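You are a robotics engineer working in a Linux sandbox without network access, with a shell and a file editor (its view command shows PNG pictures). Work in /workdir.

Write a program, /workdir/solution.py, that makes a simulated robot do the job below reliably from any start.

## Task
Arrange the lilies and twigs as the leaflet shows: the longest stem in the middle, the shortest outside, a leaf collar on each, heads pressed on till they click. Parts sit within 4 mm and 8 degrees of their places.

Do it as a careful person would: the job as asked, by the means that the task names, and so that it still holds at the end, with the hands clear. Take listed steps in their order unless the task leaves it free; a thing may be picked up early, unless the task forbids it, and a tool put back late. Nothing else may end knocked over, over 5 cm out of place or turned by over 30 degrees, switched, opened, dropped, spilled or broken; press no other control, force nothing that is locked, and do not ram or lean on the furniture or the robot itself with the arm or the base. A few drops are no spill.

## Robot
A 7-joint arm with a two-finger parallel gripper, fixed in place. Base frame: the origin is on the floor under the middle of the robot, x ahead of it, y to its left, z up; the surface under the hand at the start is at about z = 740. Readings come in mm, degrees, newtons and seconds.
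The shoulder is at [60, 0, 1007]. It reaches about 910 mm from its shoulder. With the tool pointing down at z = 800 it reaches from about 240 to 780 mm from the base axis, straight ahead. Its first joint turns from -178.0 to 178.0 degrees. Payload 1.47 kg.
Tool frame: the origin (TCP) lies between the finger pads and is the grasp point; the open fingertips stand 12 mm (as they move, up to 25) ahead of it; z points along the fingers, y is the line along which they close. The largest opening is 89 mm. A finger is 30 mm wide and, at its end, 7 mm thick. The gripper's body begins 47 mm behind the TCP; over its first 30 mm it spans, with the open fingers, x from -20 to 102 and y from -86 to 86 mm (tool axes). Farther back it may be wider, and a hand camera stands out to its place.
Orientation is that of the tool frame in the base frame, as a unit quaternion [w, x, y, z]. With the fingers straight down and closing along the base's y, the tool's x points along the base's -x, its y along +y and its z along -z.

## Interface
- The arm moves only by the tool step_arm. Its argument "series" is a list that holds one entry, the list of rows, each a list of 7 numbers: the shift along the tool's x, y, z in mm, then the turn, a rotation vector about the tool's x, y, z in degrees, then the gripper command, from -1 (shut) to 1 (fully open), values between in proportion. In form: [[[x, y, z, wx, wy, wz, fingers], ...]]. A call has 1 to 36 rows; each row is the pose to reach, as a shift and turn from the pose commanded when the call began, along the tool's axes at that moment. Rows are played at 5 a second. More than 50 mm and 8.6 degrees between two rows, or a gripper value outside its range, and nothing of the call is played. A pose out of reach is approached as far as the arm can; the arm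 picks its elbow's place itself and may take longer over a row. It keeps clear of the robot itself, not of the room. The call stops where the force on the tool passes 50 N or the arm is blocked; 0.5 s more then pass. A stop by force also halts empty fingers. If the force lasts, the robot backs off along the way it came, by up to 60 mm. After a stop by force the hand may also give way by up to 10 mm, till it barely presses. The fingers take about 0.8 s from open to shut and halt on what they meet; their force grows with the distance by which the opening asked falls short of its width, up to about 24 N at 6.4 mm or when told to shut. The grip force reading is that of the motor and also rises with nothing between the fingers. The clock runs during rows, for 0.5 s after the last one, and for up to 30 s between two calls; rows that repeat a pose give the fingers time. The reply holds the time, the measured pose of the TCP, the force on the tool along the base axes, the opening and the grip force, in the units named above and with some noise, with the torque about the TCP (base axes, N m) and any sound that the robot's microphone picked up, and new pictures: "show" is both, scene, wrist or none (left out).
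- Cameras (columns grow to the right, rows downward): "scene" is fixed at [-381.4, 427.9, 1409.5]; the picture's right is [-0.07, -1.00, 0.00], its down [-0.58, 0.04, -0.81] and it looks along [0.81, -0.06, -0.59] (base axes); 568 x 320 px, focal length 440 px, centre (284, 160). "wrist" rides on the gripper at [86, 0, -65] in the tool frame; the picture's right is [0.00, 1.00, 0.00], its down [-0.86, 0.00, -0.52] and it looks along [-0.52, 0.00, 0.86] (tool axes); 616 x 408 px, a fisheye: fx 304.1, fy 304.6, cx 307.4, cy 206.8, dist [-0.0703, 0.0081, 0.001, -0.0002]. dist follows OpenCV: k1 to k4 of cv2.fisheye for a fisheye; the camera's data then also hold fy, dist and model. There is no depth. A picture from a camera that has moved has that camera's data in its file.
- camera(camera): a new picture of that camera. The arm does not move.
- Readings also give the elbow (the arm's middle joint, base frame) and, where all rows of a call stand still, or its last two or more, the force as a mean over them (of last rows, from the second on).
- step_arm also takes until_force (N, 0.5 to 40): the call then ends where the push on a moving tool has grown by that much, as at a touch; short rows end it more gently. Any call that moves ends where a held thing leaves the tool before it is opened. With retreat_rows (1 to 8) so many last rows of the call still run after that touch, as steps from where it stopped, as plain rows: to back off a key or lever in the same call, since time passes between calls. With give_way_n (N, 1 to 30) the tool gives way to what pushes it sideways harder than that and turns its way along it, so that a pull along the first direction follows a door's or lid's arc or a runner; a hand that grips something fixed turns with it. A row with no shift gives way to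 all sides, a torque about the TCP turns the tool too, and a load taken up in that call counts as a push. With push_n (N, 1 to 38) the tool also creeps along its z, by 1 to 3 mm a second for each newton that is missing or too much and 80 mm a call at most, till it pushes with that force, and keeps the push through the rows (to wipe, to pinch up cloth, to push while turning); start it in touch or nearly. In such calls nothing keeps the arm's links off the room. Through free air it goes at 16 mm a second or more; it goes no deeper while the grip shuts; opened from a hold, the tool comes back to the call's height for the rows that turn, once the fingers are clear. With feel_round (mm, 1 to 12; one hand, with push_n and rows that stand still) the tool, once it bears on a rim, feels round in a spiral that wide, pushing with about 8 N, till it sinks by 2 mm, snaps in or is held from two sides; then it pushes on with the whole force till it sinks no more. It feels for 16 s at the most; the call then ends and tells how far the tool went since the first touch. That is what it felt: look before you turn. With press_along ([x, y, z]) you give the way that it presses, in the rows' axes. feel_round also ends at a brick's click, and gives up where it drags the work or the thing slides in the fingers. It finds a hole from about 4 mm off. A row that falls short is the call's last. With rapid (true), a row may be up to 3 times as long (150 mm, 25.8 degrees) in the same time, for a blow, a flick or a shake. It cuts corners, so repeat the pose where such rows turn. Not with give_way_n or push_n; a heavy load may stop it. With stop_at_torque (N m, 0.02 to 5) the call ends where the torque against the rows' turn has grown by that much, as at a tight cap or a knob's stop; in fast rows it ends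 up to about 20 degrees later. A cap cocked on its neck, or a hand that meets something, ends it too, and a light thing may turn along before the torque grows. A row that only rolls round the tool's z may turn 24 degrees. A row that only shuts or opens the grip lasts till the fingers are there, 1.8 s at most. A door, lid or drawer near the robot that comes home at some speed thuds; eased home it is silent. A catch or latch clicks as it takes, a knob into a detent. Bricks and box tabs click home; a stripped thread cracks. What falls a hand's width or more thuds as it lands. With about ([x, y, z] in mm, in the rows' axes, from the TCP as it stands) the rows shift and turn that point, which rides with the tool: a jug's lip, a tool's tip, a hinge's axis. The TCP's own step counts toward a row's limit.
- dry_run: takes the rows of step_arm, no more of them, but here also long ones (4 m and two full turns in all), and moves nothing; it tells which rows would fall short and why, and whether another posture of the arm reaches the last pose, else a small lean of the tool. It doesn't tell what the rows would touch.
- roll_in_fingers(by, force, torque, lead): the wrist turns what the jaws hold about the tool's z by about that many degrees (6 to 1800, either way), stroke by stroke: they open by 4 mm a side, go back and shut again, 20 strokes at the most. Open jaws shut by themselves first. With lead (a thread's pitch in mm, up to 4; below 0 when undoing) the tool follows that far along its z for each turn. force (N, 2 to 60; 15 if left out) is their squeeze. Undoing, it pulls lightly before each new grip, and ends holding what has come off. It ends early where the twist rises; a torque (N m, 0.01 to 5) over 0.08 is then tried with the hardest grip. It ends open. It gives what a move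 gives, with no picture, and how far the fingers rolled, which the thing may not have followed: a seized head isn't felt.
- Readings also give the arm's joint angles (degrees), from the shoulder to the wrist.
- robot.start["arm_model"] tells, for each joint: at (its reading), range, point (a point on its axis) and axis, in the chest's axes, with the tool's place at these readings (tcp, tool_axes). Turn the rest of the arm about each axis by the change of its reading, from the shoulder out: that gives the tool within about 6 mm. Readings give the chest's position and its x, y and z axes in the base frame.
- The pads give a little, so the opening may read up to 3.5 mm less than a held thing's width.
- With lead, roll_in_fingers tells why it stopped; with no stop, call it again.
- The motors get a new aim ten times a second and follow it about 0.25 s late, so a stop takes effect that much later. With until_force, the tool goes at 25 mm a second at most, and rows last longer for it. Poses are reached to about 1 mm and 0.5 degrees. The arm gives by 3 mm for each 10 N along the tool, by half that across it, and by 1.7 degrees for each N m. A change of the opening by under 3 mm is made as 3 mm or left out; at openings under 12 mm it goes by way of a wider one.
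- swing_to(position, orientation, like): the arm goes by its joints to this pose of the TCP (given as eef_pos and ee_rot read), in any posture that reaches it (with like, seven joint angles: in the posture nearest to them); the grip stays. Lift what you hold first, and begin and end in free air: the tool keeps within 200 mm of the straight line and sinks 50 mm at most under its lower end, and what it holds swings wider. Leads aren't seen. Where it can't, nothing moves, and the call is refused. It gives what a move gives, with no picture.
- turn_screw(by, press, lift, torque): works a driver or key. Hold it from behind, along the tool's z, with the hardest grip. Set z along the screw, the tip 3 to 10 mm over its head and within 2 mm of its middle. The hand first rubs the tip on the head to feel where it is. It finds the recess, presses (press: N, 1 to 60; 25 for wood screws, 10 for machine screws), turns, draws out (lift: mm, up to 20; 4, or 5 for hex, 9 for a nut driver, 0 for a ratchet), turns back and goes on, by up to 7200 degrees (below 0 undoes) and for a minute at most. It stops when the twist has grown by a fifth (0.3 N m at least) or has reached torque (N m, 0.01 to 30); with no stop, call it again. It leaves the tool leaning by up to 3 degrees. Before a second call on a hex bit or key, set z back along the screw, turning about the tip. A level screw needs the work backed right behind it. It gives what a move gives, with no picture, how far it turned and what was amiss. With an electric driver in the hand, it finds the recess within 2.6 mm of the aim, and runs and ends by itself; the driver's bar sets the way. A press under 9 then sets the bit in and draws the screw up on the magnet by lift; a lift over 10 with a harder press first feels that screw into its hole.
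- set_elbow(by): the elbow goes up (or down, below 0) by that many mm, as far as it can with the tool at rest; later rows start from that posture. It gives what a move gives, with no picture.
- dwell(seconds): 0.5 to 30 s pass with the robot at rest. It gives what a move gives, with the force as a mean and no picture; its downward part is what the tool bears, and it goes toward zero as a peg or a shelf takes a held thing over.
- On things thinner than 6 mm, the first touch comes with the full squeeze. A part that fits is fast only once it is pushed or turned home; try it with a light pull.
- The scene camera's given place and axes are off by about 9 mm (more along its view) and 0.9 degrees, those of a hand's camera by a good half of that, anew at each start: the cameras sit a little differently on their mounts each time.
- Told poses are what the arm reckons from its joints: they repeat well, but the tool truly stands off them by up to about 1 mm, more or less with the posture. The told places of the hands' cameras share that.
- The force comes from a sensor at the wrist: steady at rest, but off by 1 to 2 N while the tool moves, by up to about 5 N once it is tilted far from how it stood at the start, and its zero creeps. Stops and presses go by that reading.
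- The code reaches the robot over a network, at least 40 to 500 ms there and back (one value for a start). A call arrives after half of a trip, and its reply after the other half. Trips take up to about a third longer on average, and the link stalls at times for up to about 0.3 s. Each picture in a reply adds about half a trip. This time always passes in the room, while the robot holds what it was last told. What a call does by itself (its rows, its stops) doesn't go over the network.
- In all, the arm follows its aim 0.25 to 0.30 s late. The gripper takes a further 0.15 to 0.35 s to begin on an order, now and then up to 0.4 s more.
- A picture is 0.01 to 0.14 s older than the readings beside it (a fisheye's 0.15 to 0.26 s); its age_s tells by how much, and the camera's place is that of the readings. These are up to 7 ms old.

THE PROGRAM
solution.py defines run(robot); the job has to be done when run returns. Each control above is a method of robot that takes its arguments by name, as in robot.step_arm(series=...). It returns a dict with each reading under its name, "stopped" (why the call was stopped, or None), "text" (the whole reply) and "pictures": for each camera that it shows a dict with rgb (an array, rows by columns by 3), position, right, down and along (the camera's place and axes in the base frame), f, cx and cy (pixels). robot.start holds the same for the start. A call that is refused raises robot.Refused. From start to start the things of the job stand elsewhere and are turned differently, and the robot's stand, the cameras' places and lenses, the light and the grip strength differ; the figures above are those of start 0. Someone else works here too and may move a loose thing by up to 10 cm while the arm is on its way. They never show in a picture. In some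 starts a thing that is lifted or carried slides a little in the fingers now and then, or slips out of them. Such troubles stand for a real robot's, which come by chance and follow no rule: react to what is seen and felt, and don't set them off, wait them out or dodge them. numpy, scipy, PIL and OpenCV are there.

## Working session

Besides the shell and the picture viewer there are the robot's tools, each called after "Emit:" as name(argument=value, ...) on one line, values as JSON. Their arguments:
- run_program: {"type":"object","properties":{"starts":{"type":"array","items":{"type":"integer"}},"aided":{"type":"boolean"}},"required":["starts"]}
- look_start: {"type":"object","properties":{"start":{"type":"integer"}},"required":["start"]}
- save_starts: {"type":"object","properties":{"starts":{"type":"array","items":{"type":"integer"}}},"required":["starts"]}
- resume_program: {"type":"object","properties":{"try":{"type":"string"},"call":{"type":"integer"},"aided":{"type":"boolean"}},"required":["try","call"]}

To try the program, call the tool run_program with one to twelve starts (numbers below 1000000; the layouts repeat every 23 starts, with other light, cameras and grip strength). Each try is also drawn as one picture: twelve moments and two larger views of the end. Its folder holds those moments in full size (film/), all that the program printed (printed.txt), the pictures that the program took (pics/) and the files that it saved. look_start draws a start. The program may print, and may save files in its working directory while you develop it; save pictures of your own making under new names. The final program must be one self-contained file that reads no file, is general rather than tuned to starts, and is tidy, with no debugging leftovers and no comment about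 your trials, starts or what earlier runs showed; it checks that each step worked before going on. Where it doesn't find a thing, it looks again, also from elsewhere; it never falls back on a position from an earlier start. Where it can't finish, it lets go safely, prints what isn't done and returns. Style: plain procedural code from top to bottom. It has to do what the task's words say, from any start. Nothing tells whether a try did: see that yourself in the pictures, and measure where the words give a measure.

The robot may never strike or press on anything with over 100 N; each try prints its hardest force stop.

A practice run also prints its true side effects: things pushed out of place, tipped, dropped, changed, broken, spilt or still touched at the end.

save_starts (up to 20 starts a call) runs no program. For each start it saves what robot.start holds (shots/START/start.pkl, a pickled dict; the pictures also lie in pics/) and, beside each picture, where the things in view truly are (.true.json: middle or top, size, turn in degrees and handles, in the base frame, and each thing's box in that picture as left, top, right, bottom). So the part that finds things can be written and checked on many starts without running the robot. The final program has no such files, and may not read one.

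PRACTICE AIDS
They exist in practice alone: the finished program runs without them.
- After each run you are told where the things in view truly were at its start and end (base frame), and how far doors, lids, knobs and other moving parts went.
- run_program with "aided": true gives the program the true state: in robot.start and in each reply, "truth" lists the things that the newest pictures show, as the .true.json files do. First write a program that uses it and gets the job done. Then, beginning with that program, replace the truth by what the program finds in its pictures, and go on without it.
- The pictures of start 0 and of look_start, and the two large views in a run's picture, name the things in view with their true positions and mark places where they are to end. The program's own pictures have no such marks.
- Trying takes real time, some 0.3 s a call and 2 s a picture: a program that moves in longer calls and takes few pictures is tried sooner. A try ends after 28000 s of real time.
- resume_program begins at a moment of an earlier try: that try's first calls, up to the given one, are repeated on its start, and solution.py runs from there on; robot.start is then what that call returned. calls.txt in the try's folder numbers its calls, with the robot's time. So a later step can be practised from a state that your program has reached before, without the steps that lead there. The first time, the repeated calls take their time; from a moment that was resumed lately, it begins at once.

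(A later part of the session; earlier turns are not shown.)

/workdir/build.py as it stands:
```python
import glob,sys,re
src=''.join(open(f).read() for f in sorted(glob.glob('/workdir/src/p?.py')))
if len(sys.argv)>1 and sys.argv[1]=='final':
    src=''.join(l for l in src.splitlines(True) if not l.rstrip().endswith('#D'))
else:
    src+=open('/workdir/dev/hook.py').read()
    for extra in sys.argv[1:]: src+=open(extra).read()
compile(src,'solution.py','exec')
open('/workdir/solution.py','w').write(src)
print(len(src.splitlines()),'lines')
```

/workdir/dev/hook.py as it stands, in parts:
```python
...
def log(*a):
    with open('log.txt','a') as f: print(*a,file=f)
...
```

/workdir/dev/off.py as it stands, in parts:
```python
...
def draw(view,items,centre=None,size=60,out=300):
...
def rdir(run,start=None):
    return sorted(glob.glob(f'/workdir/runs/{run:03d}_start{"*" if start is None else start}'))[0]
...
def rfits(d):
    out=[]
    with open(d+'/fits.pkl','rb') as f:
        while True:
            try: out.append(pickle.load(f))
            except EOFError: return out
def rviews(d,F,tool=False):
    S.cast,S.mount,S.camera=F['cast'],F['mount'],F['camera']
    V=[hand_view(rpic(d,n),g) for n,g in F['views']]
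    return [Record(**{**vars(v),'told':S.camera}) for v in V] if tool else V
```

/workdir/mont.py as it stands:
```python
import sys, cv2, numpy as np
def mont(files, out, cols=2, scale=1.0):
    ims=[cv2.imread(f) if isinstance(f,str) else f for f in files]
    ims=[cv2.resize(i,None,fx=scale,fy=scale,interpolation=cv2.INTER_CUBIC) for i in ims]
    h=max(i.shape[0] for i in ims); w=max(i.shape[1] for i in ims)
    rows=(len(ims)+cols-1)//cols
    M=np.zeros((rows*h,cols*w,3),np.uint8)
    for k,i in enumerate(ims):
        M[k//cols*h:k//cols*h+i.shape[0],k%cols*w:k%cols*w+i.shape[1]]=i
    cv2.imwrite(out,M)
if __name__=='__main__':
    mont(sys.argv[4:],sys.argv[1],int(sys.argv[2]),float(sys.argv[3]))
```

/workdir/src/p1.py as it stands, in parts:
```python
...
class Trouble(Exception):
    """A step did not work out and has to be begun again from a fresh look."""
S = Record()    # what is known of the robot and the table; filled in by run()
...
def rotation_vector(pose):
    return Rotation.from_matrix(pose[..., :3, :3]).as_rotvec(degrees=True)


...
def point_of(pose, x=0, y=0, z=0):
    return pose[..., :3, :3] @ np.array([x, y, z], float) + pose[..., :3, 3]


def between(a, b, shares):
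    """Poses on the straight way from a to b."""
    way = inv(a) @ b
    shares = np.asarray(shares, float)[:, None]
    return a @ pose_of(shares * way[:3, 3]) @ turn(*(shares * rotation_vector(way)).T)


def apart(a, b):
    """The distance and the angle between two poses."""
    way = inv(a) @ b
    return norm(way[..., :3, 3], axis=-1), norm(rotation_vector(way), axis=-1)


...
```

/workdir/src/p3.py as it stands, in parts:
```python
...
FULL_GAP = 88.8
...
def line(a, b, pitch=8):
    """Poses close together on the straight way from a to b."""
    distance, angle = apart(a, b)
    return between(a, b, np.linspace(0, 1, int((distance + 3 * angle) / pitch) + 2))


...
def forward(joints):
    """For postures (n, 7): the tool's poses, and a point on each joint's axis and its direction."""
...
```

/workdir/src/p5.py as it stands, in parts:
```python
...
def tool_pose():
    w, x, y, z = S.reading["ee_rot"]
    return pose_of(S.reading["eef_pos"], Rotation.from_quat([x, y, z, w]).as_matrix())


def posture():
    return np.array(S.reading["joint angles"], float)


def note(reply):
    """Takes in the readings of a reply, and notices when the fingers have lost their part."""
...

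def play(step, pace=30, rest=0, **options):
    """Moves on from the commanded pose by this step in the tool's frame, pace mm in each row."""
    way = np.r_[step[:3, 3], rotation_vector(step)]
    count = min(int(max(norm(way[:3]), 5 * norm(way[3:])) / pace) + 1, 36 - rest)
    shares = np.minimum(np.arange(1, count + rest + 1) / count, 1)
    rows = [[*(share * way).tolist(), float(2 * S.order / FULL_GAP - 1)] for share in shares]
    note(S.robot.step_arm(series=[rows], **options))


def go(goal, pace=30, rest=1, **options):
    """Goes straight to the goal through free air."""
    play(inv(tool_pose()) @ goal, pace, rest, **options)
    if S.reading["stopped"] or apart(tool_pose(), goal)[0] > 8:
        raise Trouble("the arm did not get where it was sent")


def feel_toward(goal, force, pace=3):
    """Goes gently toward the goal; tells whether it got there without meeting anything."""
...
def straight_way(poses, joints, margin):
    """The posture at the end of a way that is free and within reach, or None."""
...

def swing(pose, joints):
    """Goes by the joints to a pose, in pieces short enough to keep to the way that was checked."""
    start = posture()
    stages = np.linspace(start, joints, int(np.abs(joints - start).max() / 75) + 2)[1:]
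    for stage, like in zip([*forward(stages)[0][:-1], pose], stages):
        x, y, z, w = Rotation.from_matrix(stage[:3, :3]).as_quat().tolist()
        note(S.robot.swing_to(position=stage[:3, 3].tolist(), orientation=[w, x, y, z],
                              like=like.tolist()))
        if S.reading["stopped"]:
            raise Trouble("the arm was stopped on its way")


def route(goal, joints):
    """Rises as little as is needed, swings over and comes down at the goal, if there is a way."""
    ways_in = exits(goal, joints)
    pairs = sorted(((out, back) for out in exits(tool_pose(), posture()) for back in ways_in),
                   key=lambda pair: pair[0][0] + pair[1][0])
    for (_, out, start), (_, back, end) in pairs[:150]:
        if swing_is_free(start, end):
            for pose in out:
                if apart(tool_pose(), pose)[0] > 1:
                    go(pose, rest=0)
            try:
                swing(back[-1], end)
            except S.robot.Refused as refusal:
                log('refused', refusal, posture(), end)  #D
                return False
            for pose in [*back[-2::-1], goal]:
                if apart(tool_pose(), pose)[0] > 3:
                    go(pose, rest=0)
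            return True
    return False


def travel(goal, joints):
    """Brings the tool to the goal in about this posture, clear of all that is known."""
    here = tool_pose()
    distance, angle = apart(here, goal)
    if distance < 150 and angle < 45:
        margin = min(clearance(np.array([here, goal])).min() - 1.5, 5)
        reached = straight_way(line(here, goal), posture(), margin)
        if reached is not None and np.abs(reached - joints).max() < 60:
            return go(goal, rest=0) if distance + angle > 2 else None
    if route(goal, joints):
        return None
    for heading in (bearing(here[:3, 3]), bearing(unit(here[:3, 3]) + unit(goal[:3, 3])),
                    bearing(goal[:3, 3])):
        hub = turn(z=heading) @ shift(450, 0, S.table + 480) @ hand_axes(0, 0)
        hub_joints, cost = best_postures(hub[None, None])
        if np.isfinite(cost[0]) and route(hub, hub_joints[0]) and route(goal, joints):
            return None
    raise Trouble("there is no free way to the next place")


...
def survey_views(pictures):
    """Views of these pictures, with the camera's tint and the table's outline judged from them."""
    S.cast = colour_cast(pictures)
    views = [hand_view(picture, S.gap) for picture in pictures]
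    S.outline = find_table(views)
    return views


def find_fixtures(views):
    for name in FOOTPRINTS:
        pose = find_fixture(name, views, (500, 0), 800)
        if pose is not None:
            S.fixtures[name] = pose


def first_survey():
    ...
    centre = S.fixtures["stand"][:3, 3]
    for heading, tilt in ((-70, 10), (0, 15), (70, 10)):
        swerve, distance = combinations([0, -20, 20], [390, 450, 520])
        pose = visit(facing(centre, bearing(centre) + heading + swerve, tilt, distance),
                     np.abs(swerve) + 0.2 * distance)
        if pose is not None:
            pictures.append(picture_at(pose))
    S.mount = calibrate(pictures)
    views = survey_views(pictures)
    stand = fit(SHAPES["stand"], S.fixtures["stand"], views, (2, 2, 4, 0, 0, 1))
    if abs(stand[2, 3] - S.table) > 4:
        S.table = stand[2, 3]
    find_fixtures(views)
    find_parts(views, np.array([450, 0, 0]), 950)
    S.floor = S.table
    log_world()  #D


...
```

```bash
cd /workdir; python - <<'E'
p=open('src/p5.py').read()
a=p.index("def play("); b=p.index("def go(")
p=p[:a]+'''def send(steps, **options):
    """Plays these steps, each a pose in the frame of the tool as it stands."""
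    rows = np.column_stack([steps[:, :3, 3], rotation_vector(steps),
                            np.full(len(steps), 2 * S.order / FULL_GAP - 1)])
    note(S.robot.step_arm(series=[rows.tolist()], **options))


def play(step, pace=30, rest=0, **options):
    """Moves straight on by this step, pace mm in each row, then rests for some rows."""
    distance, angle = apart(np.eye(4), step)
    count = min(int(max(distance, 5 * angle) / pace) + 1, 36 - rest)
    send(between(np.eye(4), step, np.minimum(np.arange(1, count + rest + 1) / count, 1)), **options)


def check_arrival(goal):
    if S.reading["stopped"] or apart(tool_pose(), goal)[0] > 8:
        raise Trouble("the arm did not get where it was sent")


'''+p[b:]
p=p.replace('''    if S.reading["stopped"] or apart(tool_pose(), goal)[0] > 8:
        raise Trouble("the arm did not get where it was sent")


def feel''','''    check_arrival(goal)


def feel''')
a=p.index("def swing(pose"); b=p.index("def route(")
p=p[:a]+'''def swing(start, end):
    """Leads the tool along the arc that it makes when the joints turn evenly between two postures."""
    arc = forward(np.linspace(start, end, int(2 * np.abs(end - start).max()) + 2))[0]
    distance, angle = apart(arc[:-1], arc[1:])
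    rows = np.cumsum(np.maximum(distance / 32, angle / 5.5)).astype(int)
    arc = arc[1:][np.diff(rows, append=-1) != 0]
    for piece in np.array_split(arc, len(arc) // 25 + 1):
        send(inv(tool_pose()) @ piece)
        check_arrival(piece[-1])


'''+p[b:]
p=p.replace('''            try:
                swing(back[-1], end)
            except S.robot.Refused as refusal:
                log('refused', refusal, posture(), end)  #D
                return False
''','''            swing(start, end)
''')
p=p.replace('''        reached = straight_way(line(here, goal), posture(), margin)
        if reached is not None and np.abs(reached - joints).max() < 60:
''','''        if straight_way(line(here, goal), posture(), margin) is not None:
''')
a=p.index("    views = survey_views(pictures)\n    stand = fit"); b=p.index("    find_fixtures(views)\n    find_parts")
p=p[:a]+"    views = survey_views(pictures)\n"+p[b:]
open('src/p5.py','w').write(p)
E
sed -n '/^def forward/,/^def solve/p' src/p3.py >/dev/null; python build.py; grep -n "=== step 9" -A60 runs/015_start0/log.txt | cut -c1-150 | grep -v "plan " | head -50
```

```text
1888 lines
187:=== step 9 ('collar', 0, 55) call 319
193-  fit part collar #324 d [ 1.1  1.6  1.2  1.  -1.  -0.1] score 0.84 ERR [-0.6  0.6  0. ] tilt 1/0 yaw 121/-59.0
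195-  fit part collar #327 d [ 0.2 -0.4 -0.  -0.5 -0.2  0.2] score 0.78 ERR [-0.4  0.8 -0. ] tilt 1/0 yaw 121/-59.0
197-gap 14.0 14.0 [-0.1 -0.9 -0.9  0.2 -0.  -0.1]
198-  fit load collar #333 d [ 0.7  0.3 -0.4 -0.2 -1.2 -1.3] score 0.50 0.53 ERR [ 0.3 -0.3 -0. ] tilt 0/0 yaw 120/-59.0
199-  fit stand stand #339 d [-0.1  1.1  0.   0.   0.  -0. ] score 0.33 0.21 
200-  fit load collar #339 d [-1.8  0.2  0.8  0.2  1.5  3.3] score 0.51 0.52 ERR [ 1.3 -0.8 -1.8] tilt 14/13 yaw -0/177.0
201-  fit rod0 short #339 d [ 0.1  0.1  0.   0.4 -0.2 -0. ] score 0.55 ERR [ 1.4 -0.7 -5.3] tilt 12/12 yaw -14/-60.0
202-  fit load collar #341 d [-0.6 -0.   0.1  0.5 -0.1 -0.6] score 0.52 0.44 ERR [ 1.4 -1.1 -2.1] tilt 13/12 yaw -4/174.0
203-  fit rod0 short #341 d [ 0.5  0.1  0.  -0.  -0.3 -0. ] score 0.53 ERR [ 1.7 -0.7 -5.2] tilt 12/12 yaw -14/-60.0
204-engage (0, 0) True height -2.1 of 42.5 [0.0, -1.2, 0.8]
205-  fit rod0 short #348 d [-0.5  0.1  0.   0.1  1.1 -0. ] score 0.24 ERR [ 2.1 -1.8 -5.2] tilt 12/13 yaw -14/-71.0
206-  fit placed collar #348 d [-1.8  1.2  5.5 -0.1 -1.4 -3. ] score 0.74 -2.90 ERR [ 0.5  1.  -0.7] tilt 13/13 yaw -7/174.0
207-NOT IN PLACE
208-=== step 10 ('collar', 4, 125) call 348
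213-  fit part collar #355 d [ 0.3  1.3 -0.2 -1.1 -1.8  0. ] score 0.81 ERR [-0.3  0.1 -1.5] tilt 2/0 yaw 68/67.0
215-  fit part collar #358 d [ 0.1 -0.1  0.7  0.7  0.5 -0.1] score 0.80 ERR [ 0.   0.2 -0.8] tilt 2/0 yaw 68/67.0
217-gap 14.4 14.0 [-0.6  0.2 -0.6  0.   0.1  0.4]
218-  fit load collar #364 d [ 0.9 -0.3 -0.7  0.2 -0.4  1. ] score 0.76 0.71 ERR [-0.4  0.7 -1.6] tilt 1/0 yaw 68/68.0
219-  fit stand stand #369 d [-2.5  1.3  0.   0.   0.   0.1] score 0.50 0.17 
220-  fit load collar #369 d [ 1.7 -0.1  0.   0.8  2.8 -0.9] score 0.75 0.61 ERR [-0.4  0.4 -1.3] tilt 13/13 yaw 62/62.0
221-  fit rod4 short #369 d [-2.4  2.7  0.   2.4  2.6 -0. ] score 0.59 ERR [ 0.9  4.  -5.6] tilt 14/12 yaw -75/-114.0
222-  fit load collar #371 d [ 0.1  0.1  0.1  0.1 -0.1 -0.1] score 0.75 0.75 ERR [-0.1  0.6 -0.9] tilt 14/14 yaw 63/64.0
223-  fit rod4 short #371 d [-0.4  0.4  0.   0.3  0.3  0. ] score 0.60 ERR [ 1.   4.1 -5.6] tilt 14/12 yaw -75/-114.0
224-engage (0, 0) False height 5.6 of 52.5 [-1.6, -1.6, 1.1]
225-  fit rod4 short #378 d [-2.1  1.2  0.  -1.5  1.2  0. ] score 0.78 ERR [ 2.1  5.7 -5.3] tilt 15/12 yaw -75/-114.0
226-  fit placed collar #378 d [-4.   0.6  7.3 -1.   1.9  0.4] score 0.71 0.77 ERR [-0.5 -0.1  0.6] tilt 13/12 yaw 64/64.0
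227-NOT IN PLACE
228-=== step 11 ('collar', 1, 115) call 378
232-  fit part collar #386 d [ 0.1  0.   0.8 -0.5 -1.6 -0.1] score 0.81 ERR [0.1 0.3 0.5] tilt 1/0 yaw 25/-155.0
234-  fit part collar #389 d [-0.1 -0.   0.1 -0.1 -0.  -0. ] score 0.82 ERR [0.1 0.2 0.5] tilt 1/0 yaw 25/-155.0
236-gap 14.4 14.0 [ 0.6  0.1 -0.3 -0.3 -0.1 -0.1]
237-  fit load collar #395 d [ 0.7 -0.3 -0.4  0.9 -1.4  0.5] score 0.79 0.63 ERR [-1.1  0.3 -0.4] tilt 1/0 yaw 26/-154.0
238-  fit stand stand #399 d [ 2.4 -0.7  0.   0.   0.  -0.3] score 0.56 0.21 
239-  fit load collar #399 d [ 0.1 -0.1 -0.  -0.3  0.1  0.1] score 0.69 0.70 ERR [-0.8 -0.6 -0.3] tilt 6/5 yaw 55/-125.0
240-  fit rod1 medium #399 d [ 2.1  1.8  0.  -0.4 -1.2  0. ] score 0.68 ERR [ 2.1  1.6 -5.6] tilt 7/7 yaw 15/-25.0
241-  fit load collar #401 d [-0.3 -0.3  0.  -0.5 -0.2 -0.1] score 0.74 0.64 ERR [-0.6 -0.3  0.2] tilt 7/6 yaw 54/-126.0
242-  fit rod1 medium #401 d [ 0.3  0.2  0.   0.1 -0.1 -0. ] score 0.68 ERR [ 2.3  1.8 -5.6] tilt 7/7 yaw 15/-25.0
243-engage (0, 0) False height 6.3 of 52.5 [-1.6, -1.1, 1.1]
244-  fit rod1 medium #408 d [-0.  -0.1  0.  -0.3  1.3 -0. ] score 0.73 ERR [ 2.5  1.4 -5.5] tilt 7/7 yaw 15/-25.0
245-  fit placed collar #408 d [-1.8  1.2  6.5 -0.4 -0.  -0.4] score 0.75 -0.03 ERR [-0.3 -0.1 -0. ] tilt 7/7 yaw 55/-126.0
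246-NOT IN PLACE
247-=== step 12 ('collar', 3, 65) call 408
```

Emit:
run_program(starts=[0,1], aided=true)

```text
start 0: the program ran to its end; ended at 1036 s after 405 calls; force stops 0; side effects: lily leaves0 is still touched; picture: runs/018_start0/film.png
truly, at the start (base frame, mm): wooden flower stand middle [419.0, 328.0, 773.0], turned -60.0 degrees; short green stem middle [129.0, 522.0, 796.0], turned -39.0 degrees; green leaf collar middle [335.0, 141.0, 755.0], turned -64.0 degrees; medium green stem middle [167.0, 569.0, 808.0], turned -39.0 degrees; green leaf collar middle [280.0, 215.0, 755.0], turned -155.0 degrees; long green stem middle [213.0, 531.0, 821.0], turned -39.0 degrees; green leaf collar middle [739.0, 92.0, 767.0], turned -59.0 degrees; medium green stem middle [222.0, 446.0, 808.0], turned -39.0 degrees; green leaf collar middle [546.0, 417.0, 755.0], turned 83.0 degrees; short green stem middle [175.0, 484.0, 796.0], turned -39.0 degrees; green leaf collar middle [654.0, 221.0, 767.0], turned 67.0 degrees; brown willow twig middle [228.0, 617.0, 852.0], turned -39.0 degrees; brown willow twig middle [298.0, 560.0, 852.0], turned -39.0 degrees; brown willow twig middle [279.0, 678.0, 852.0], turned -39.0 degrees; brown willow twig middle [348.0, 621.0, 852.0], turned -39.0 degrees; white lily head middle [402.0, 131.0, 755.0], turned -73.0 degrees
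truly, at the end (base frame, mm): wooden flower stand middle [419.0, 328.0, 773.0], turned -60.0 degrees; short green stem middle [469.0, 196.0, 827.0], turned -98.0 degrees; green leaf collar middle [432.0, 209.0, 1004.0], turned 6.0 degrees; medium green stem middle [322.0, 260.0, 745.0], turned -120.0 degrees; green leaf collar middle [471.0, 193.0, 840.0], turned 65.0 degrees; long green stem middle [398.0, 315.0, 853.0], turned -86.0 degrees; green leaf collar middle [330.0, 439.0, 840.0], turned 176.0 degrees; medium green stem middle [364.0, 378.0, 840.0], turned -25.0 degrees; green leaf collar middle [546.0, 417.0, 755.0], turned 83.0 degrees; short green stem middle [331.0, 436.0, 827.0], turned -71.0 degrees; green leaf collar middle [363.0, 380.0, 866.0], turned -126.0 degrees; brown willow twig middle [437.0, 385.0, 883.0], turned 24.0 degrees; brown willow twig middle [399.0, 451.0, 882.0], turned -48.0 degrees; brown willow twig middle [516.0, 249.0, 882.0], turned -12.0 degrees; brown willow twig middle [478.0, 316.0, 883.0], turned -19.0 degrees; white lily head middle [402.0, 131.0, 755.0], turned -73.0 degrees
12 the stem is not seen in its socket
12 the stem is not seen in its socket
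12 the stem is not seen in its socket
12 the stem is not seen in its socket

start 1: the program ran to its end; ended at 386 s after 171 calls; force stops 0; side effects: none; picture: runs/018_start1/film.png
truly, at the start (base frame, mm): wooden flower stand middle [460.0, -107.0, 773.0], turned -89.0 degrees; short green stem middle [300.0, 230.0, 796.0], turned -80.0 degrees; green leaf collar middle [430.0, -566.0, 755.0], turned 149.0 degrees; medium green stem middle [359.0, 240.0, 808.0], turned -80.0 degrees; green leaf collar middle [282.0, -425.0, 767.0], turned 116.0 degrees; long green stem middle [369.0, 181.0, 821.0], turned -80.0 degrees; green leaf collar middle [433.0, -409.0, 767.0], turned 145.0 degrees; medium green stem middle [320.0, 112.0, 808.0], turned -80.0 degrees; green leaf collar middle [415.0, -480.0, 767.0], turned 28.0 degrees; short green stem middle [310.0, 171.0, 796.0], turned -80.0 degrees; green leaf collar middle [219.0, -325.0, 755.0], turned -147.0 degrees; brown willow twig middle [437.0, 237.0, 852.0], turned -80.0 degrees; brown willow twig middle [452.0, 148.0, 852.0], turned -80.0 degrees; brown willow twig middle [515.0, 250.0, 852.0], turned -80.0 degrees; brown willow twig middle [530.0, 162.0, 852.0], turned -80.0 degrees; white lily head middle [575.0, -354.0, 756.0], turned -60.0 degrees
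truly, at the end (base frame, mm): wooden flower stand middle [460.0, -107.0, 773.0], turned -89.0 degrees; short green stem middle [300.0, 230.0, 796.0], turned -80.0 degrees; green leaf collar middle [430.0, -566.0, 755.0], turned 149.0 degrees; medium green stem middle [359.0, 240.0, 808.0], turned -80.0 degrees; green leaf collar middle [282.0, -425.0, 767.0], turned 116.0 degrees; long green stem middle [369.0, 181.0, 821.0], turned -80.0 degrees; green leaf collar middle [433.0, -409.0, 767.0], turned 145.0 degrees; medium green stem middle [320.0, 112.0, 808.0], turned -80.0 degrees; green leaf collar middle [415.0, -480.0, 767.0], turned 28.0 degrees; short green stem middle [310.0, 171.0, 796.0], turned -80.0 degrees; green leaf collar middle [219.0, -325.0, 755.0], turned -147.0 degrees; brown willow twig middle [506.0, -222.0, 882.0], turned -88.0 degrees; brown willow twig middle [503.0, -66.0, 883.0], turned -43.0 degrees; brown willow twig middle [505.0, -146.0, 883.0], turned -57.0 degrees; brown willow twig middle [500.0, 11.0, 882.0], turned -74.0 degrees; white lily head middle [575.0, -354.0, 756.0], turned -60.0 degrees
4 no long stem can be taken
4 no long stem can be taken
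4 no long stem can be taken
4 no long stem can be taken
```

```bash
cd /workdir; cat > lg <<'E'
#!/bin/bash
# lg run start [from-step [to-step]]
f=$(printf "runs/%03d_start%s/log.txt" $1 $2)
awk -v a=${3:-0} -v b=${4:-${3:-99}} 'BEGIN{s=-1} /^=== step/{s=$3} s>=a&&s<=b' $f | sed 's/array//g; s/np.float64//g; s/  */ /g; s/\[ /[/g' | cut -c1-${W:-165}
E
chmod +x lg; ./lg 18 0 0 6 | grep -v "^plan" | grep -v "fit part.*score 0.[5-9]"; echo; ./lg 18 1 -1 -1 | tail -22; ./lg 18 1 4 | head -12
```

```text
=== step 0 ('twig', 5, 0) call 26
gap 6.8 6.7 [-0.5 0. -0.5 0.3 -0.2 0.3]
 fit load twig #40 p18 d [0.1 0.1 -0.5 -1.8 0.1 -3.7] score 0.77 0.77 ERR [-1.8 -0.2 -0.2] tilt 2/2 yaw -51/-47.0
 fit stand stand #43 p20 d [-0.3 0.3 0. 0. 0. 0.1] score 0.55 1.00 
 fit load twig #43 p20 d [-0.1 -0. 0.2 -0.1 -0.1 3.6] score 0.58 0.57 ERR [-1.9 -0.1 0.3] tilt 10/10 yaw -41/-41.0
 fit socket5 socket #43 p20 d [-0.6 0.1 0. 0. -0. 0. ] score 0.67 0.99 
 fit load twig #45 p21 d [-0. -0. 0.2 -0. 0.2 1.3] score 0.51 0.48 ERR [-1.6 -0.2 -0.2] tilt 10/10 yaw -43/-45.0
 fit socket5 socket #45 p21 d [-0.2 -0.2 0. 0. -0. 0. ] score 0.67 0.86 
engage (0, 0) True height -0.3 of 27.5 [-0.9, 0.5, 2.7]
 fit rod5 twig #52 p23 d [0.9 -1. 0. -2.2 -1.5 0. ] score 0.44 ERR [0.4 -0.9 0.5] tilt 13/13 yaw -45/-47.0
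=== step 1 ('twig', 6, 0) call 52
gap 6.4 6.7 [0.2 -0.9 -0.1 0.5 0. -0.1]
 fit load twig #65 p27 d [-1.1 -0.1 0.5 -1.7 0.2 0.4] score 0.75 0.76 ERR [-1.1 -0.3 0.7] tilt 2/2 yaw -46/-46.0
 fit stand stand #70 p29 d [1.2 -0.6 0. 0. 0. 0.2] score 0.53 0.85 
 fit load twig #70 p29 d [-0.3 0.1 -0.3 -0.3 -0.1 4. ] score 0.66 0.63 ERR [0.4 -1.3 0.3] tilt 7/7 yaw 34/29.0
 fit socket6 socket #70 p29 d [-0.9 1.1 0. -0. -0. -0. ] score 0.60 0.99 
 fit load twig #72 p30 d [-0.1 0. -0.1 0.1 -0.1 -0.3] score 0.59 0.59 ERR [-0.3 -1.3 0.6] tilt 8/7 yaw 29/25.0
 fit socket6 socket #72 p30 d [-0.2 0.3 0. -0. -0. 0. ] score 0.60 0.85 
engage (0, 0) True height 0.1 of 27.5 [-0.6, -0.7, 3.1]
 fit rod6 twig #79 p32 d [-0.7 0.1 0. -0.3 1.9 0. ] score 0.46 ERR [0.9 -0.2 0.1] tilt 10/10 yaw 30/24.0
=== step 2 ('twig', 7, 0) call 79
gap 6.8 6.7 [0.1 -0.7 -0.4 0.4 -0.1 -0.1]
 fit load twig #91 p36 d [0.4 -0.1 0.1 -1.7 0.3 -2.1] score 0.72 0.72 ERR [-1. -1. 0.9] tilt 2/2 yaw -46/-44.0
 fit stand stand #96 p38 d [0.2 0.1 0. 0. 0. 0. ] score 0.47 0.73 
 fit load twig #96 p38 d [0.1 -0.4 -0. 0. 0. 1.9] score 0.48 0.49 ERR [0.5 -1. 0.9] tilt 8/7 yaw -13/-13.0
 fit socket7 socket #96 p38 d [0.5 1.1 0. 0. -0. 0. ] score 0.67 0.99 
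 fit load twig #98 p39 d [-0.5 -0.1 0.6 -0.2 -1.2 2.5] score 0.39 0.39 ERR [1.3 -0.4 1.4] tilt 6/7 yaw -13/-15.0
 fit socket7 socket #98 p39 d [0.1 0.3 0. 0. 0. -0. ] score 0.67 0.67 
engage (0, 0) False height 0.8 of 27.5 [0.2, -0.5, 0.2]
 fit rod7 twig #105 p41 d [-0.7 -0.4 0. -1.1 1.7 0. ] score 0.38 ERR [0.3 -1.1 0.2] tilt 10/10 yaw -16/-19.0
=== step 3 ('twig', 8, 0) call 105
 fit part twig #112 p45 d [-2.6 1.5 -0.5 0.4 0.5 -8.9] score 0.45 ERR [-0.8 0.5 0.5] tilt 2/1 yaw -50/-39.0
gap 6.8 6.7 [0.3 -0.3 -0.6 0.4 0.2 0.1]
 fit load twig #124 p49 d [-1. 0.1 0.3 -1.6 0.4 -0.7] score 0.67 0.67 ERR [0.1 -0.5 0.5] tilt 2/2 yaw -43/-41.0
 fit stand stand #128 p51 d [0.9 0.2 0. 0. 0. -0.2] score 0.56 0.61 
 fit load twig #128 p51 d [0. -0.1 -0. -0.2 -0.1 -3.2] score 0.43 0.42 ERR [1. -0.3 0.6] tilt 10/10 yaw -18/-14.0
 fit socket8 socket #128 p51 d [0.2 0.6 0. 0. -0. -0. ] score 0.59 0.99 
 fit load twig #130 p52 d [0.2 0. -0. -0. 0.3 0.7] score 0.38 0.37 ERR [0.4 -0.4 0.4] tilt 10/10 yaw -15/-11.0
 fit socket8 socket #130 p52 d [0.3 0.5 0. -0. -0. 0. ] score 0.58 0.69 
engage (0, 0) True height 0.2 of 27.5 [-0.7, -0.6, 3.1]
 fit rod8 twig #137 p54 d [-0.2 0.1 0. 0.1 2.6 -0. ] score 0.29 ERR [0.4 -0.7 0.2] tilt 12/13 yaw -15/-12.0
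=== step 4 ('long', 2, 0) call 137
 fit part long #144 p57 d [-1.3 1. -1. 0.7 0.9 -0. ] score 0.49 ERR [1.3 -2.3 -0.6] tilt 7/0 yaw 0/-39.0
gap 6.0 6.0 [0. -0.2 -0.2 0.4 0. 0.3]
 fit load long #151 p58 d [0.6 -0.5 -0.2 -0.1 -1.8 -0. ] score 0.78 0.80 ERR [1.6 0.6 -0.4] tilt 5/2 yaw -0/-40.0
 fit stand stand #154 p60 d [-0.7 -0.4 0. 0. 0. -0.3] score 0.53 0.65 
 fit load long #154 p60 d [-0.1 -0.1 0.2 -0.1 -0.5 0. ] score 0.80 0.82 ERR [1.5 0.1 -1.1] tilt 1/3 yaw -45/-85.0
 fit socket2 socket #154 p60 d [-0.4 -0.4 0. 0. 0. -0. ] score 0.44 0.99 
 fit load long #156 p61 d [-0.4 -0.1 0.5 -0. -0.9 -0. ] score 0.78 0.78 ERR [2.3 0.6 0. ] tilt 1/3 yaw -45/-85.0
 fit socket2 socket #156 p61 d [0.5 0.5 0. 0. 0. -0. ] score 0.45 0.87 
engage (0, 0) True height -0.4 of 27.5 [-1.1, -1.1, 3.6]
 fit rod2 long #163 p63 d [-0.4 -0.3 0. 2.1 0.5 -0. ] score 0.67 ERR [1.1 -0.7 -0. ] tilt 2/2 yaw -45/-86.0
=== step 5 ('medium', 1, 0) call 163
gap 6.0 6.0 [0.3 -0. 0. -0. -0.2 0.1]
 fit load medium #175 p67 d [0.3 -0.5 -0.2 -0.2 -0.3 -0. ] score 0.83 0.81 ERR [0.7 -0.3 0.3] tilt 1/0 yaw -0/-40.0
 fit stand stand #178 p69 d [-2.7 0.1 0. 0. 0. 0.3] score 0.54 0.48 
 fit load medium #178 p69 d [-0.1 -0.2 -0. 0.1 -0. -0. ] score 0.86 0.80 ERR [1.2 -0.6 -0.3] tilt 5/4 yaw 15/-25.0
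 fit socket1 socket #178 p69 d [0.6 -0. -0. 0. 0. -0. ] score 0.51 0.99 
 fit load medium #180 p70 d [-0.2 -0.1 0. 0. -0.5 -0. ] score 0.82 0.76 ERR [1.1 -0.6 -0.7] tilt 4/4 yaw 15/-25.0
 fit socket1 socket #180 p70 d [0.1 0.1 0. -0. 0. -0. ] score 0.46 0.89 
engage (0, 0) True height -0.6 of 27.5 [-0.7, -1.1, 2.6]
 fit rod1 medium #187 p72 d [-0.8 -1.4 0. -1.1 -0.1 -0. ] score 0.63 ERR [1.3 0.2 0.4] tilt 6/5 yaw 15/-25.0
=== step 6 ('medium', 3, 0) call 187
 fit part medium #193 p75 d [-1. 0.6 -0.9 0.8 1. 0. ] score 0.49 ERR [1.2 -3.1 -0.3] tilt 9/0 yaw 0/-39.0
gap 6.0 6.0 [0.2 -1.3 0.4 0.5 0.2 -0.2]
 fit load medium #200 p76 d [9.9 -0.6 -22.8 -0.1 8.7 -0. ] score 0.70 0.80 ERR [2.3 1. -24.5] tilt 17/3 yaw -0/-40.0
 fit stand stand #206 p78 d [1.6 -0.2 0. 0. 0. 0.1] score 0.67 0.38 
 fit load medium #206 p78 d [0.5 -0.4 -0.1 -0. -0.3 0. ] score 0.83 0.78 ERR [6.4 -3.4 -23.8] tilt 5/12 yaw -105/-146.0
 fit socket3 socket #206 p78 d [1.2 -0.5 0. -0. -0. 0. ] score 0.50 0.99 
 fit load medium #208 p79 d [0.3 -0. 0. -0. -0.8 0. ] score 0.81 0.73 ERR [6.2 -3.2 -24.2] tilt 5/11 yaw -105/-146.0
 fit socket3 socket #208 p79 d [0.4 -0.4 0. -0. -0. 0. ] score 0.55 0.83 
engage (0, 0) False height 3.0 of 27.5 [-1.0, -0.7, 1.3]
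 call 212 None ['heard: thud']
 fit rod3 medium #215 p81 d [0. 0. 0. 0. 0. -0.] score 0.00 ERR [70.6 -120.9 0.2] tilt 5/5 yaw -105/-25.0
NOT IN PLACE

 found twig True [453. 147. 811.] 0.58 [0. -0. 1.]
 found twig True [516. 249. 811.] 0.53 [0. -0. 1.]
 found twig True [531. 162. 811.] 0.53 [0. -0. 1.]
 found twig True [438. 237. 811.] 0.56 [0. -0. 1.]
 found short True [300. 231. 811.] 0.54 [-0. -0.1 1. ]
 found medium True [321. 111. 811.] 0.45 [0. -0. 1.]
 found short True [309. 171. 811.] 0.36 [0.1 -0. 1. ]
 found medium True [360. 240. 811.] 0.41 [0. -0. 1.]
 found long True [369. 183. 811.] 0.32 [0. -0. 1.]
 found yellow False [522. -591. 758.] 0.59 [-0.9 0.2 0.3]
 found yellow False [288. -150. 758.] 0.69 [-0.6 0.8 0.3]
 found white False [585. -339. 758.] 0.68 [0.5 0.8 0.3]
 found white False [564. -462. 770.] 0.64 [0.1 -1. 0.3]
 found white False [264. -540. 770.] 0.58 [-1. 0. 0.3]
 found collar True [432. -408. 760.] 0.75 [0. 0. 1.]
 found collar True [282. -423. 760.] 0.79 [0. -0. 1.]
 found collar True [414. -480. 760.] 0.73 [-0. 0. 1.]
 found collar True [222. -324. 748.] 0.73 [0. -0. 1.]
 found collar True [432. -567. 748.] 0.57 [0. 0. 1.]
 found long False [303. 177. 780.] 0.69 [-0.7 0.4 -0.6]
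 found short False [372. 252. 780.] 0.38 [-0. 1. -0.]
world call 28 t 73.1 mount [4.24, 2.91, -3.26, 0.27, 0.17, -0.1] table 740 {'short': 1} stand [460.4 -106.7 740. 0. 0. -88.8]
=== step 4 ('long', 2, 0) call 167
plan long [260.2 201.2 750.3] n 0 None
plan long [260.2 201.2 750.3] n 0 None
TROUBLE no long stem can be taken
=== step 4 ('long', 2, 0) call 168
plan long [260.2 201.2 750.3] n 0 None
plan long [260.2 201.2 750.3] n 0 None
TROUBLE no long stem can be taken
=== step 4 ('long', 2, 0) call 169
plan long [260.2 201.2 750.3] n 0 None
plan long [260.2 201.2 750.3] n 0 None
TROUBLE no long stem can be taken
```

```bash
cd /workdir; cat > dev/sf.py <<'E'
# sf.py run start call:tag ... -> v/sf.png
exec(open('/workdir/dev/off.py').read())
d=rdir(int(sys.argv[1]),sys.argv[2]); FS=rfits(d); ims=[]
for a in sys.argv[3:]:
    c,tag,*rest=a.split(':'); F=[f for f in FS if f['call']==int(c) and f['tag'].startswith(tag)][0]
    V=rviews(d,F,tag=='load'); size=float(rest[0]) if rest else 60
    kind=F['kind']
    for v in V[-int(rest[1]) if len(rest)>1 else -3:]:
        if kind=='socket': ims.append(draw(v,[('stand',F['fixtures']['stand'])],point_of(F['after'],z=27),size,400))
        else: ims.append(draw(v,[(kind,F['after'])],None,size,400))
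while len(ims)%3 and len(ims)>3: ims.append(ims[0]*0)
cv2.imwrite('/workdir/v/sf.png',np.vstack([np.hstack(ims[i:i+3]) for i in range(0,len(ims),3)]))
E
python dev/sf.py 18 0 175:load:90 180:load:90 193:part:70:2 98:load:130 40:load:130
```

```text
(no output)
```

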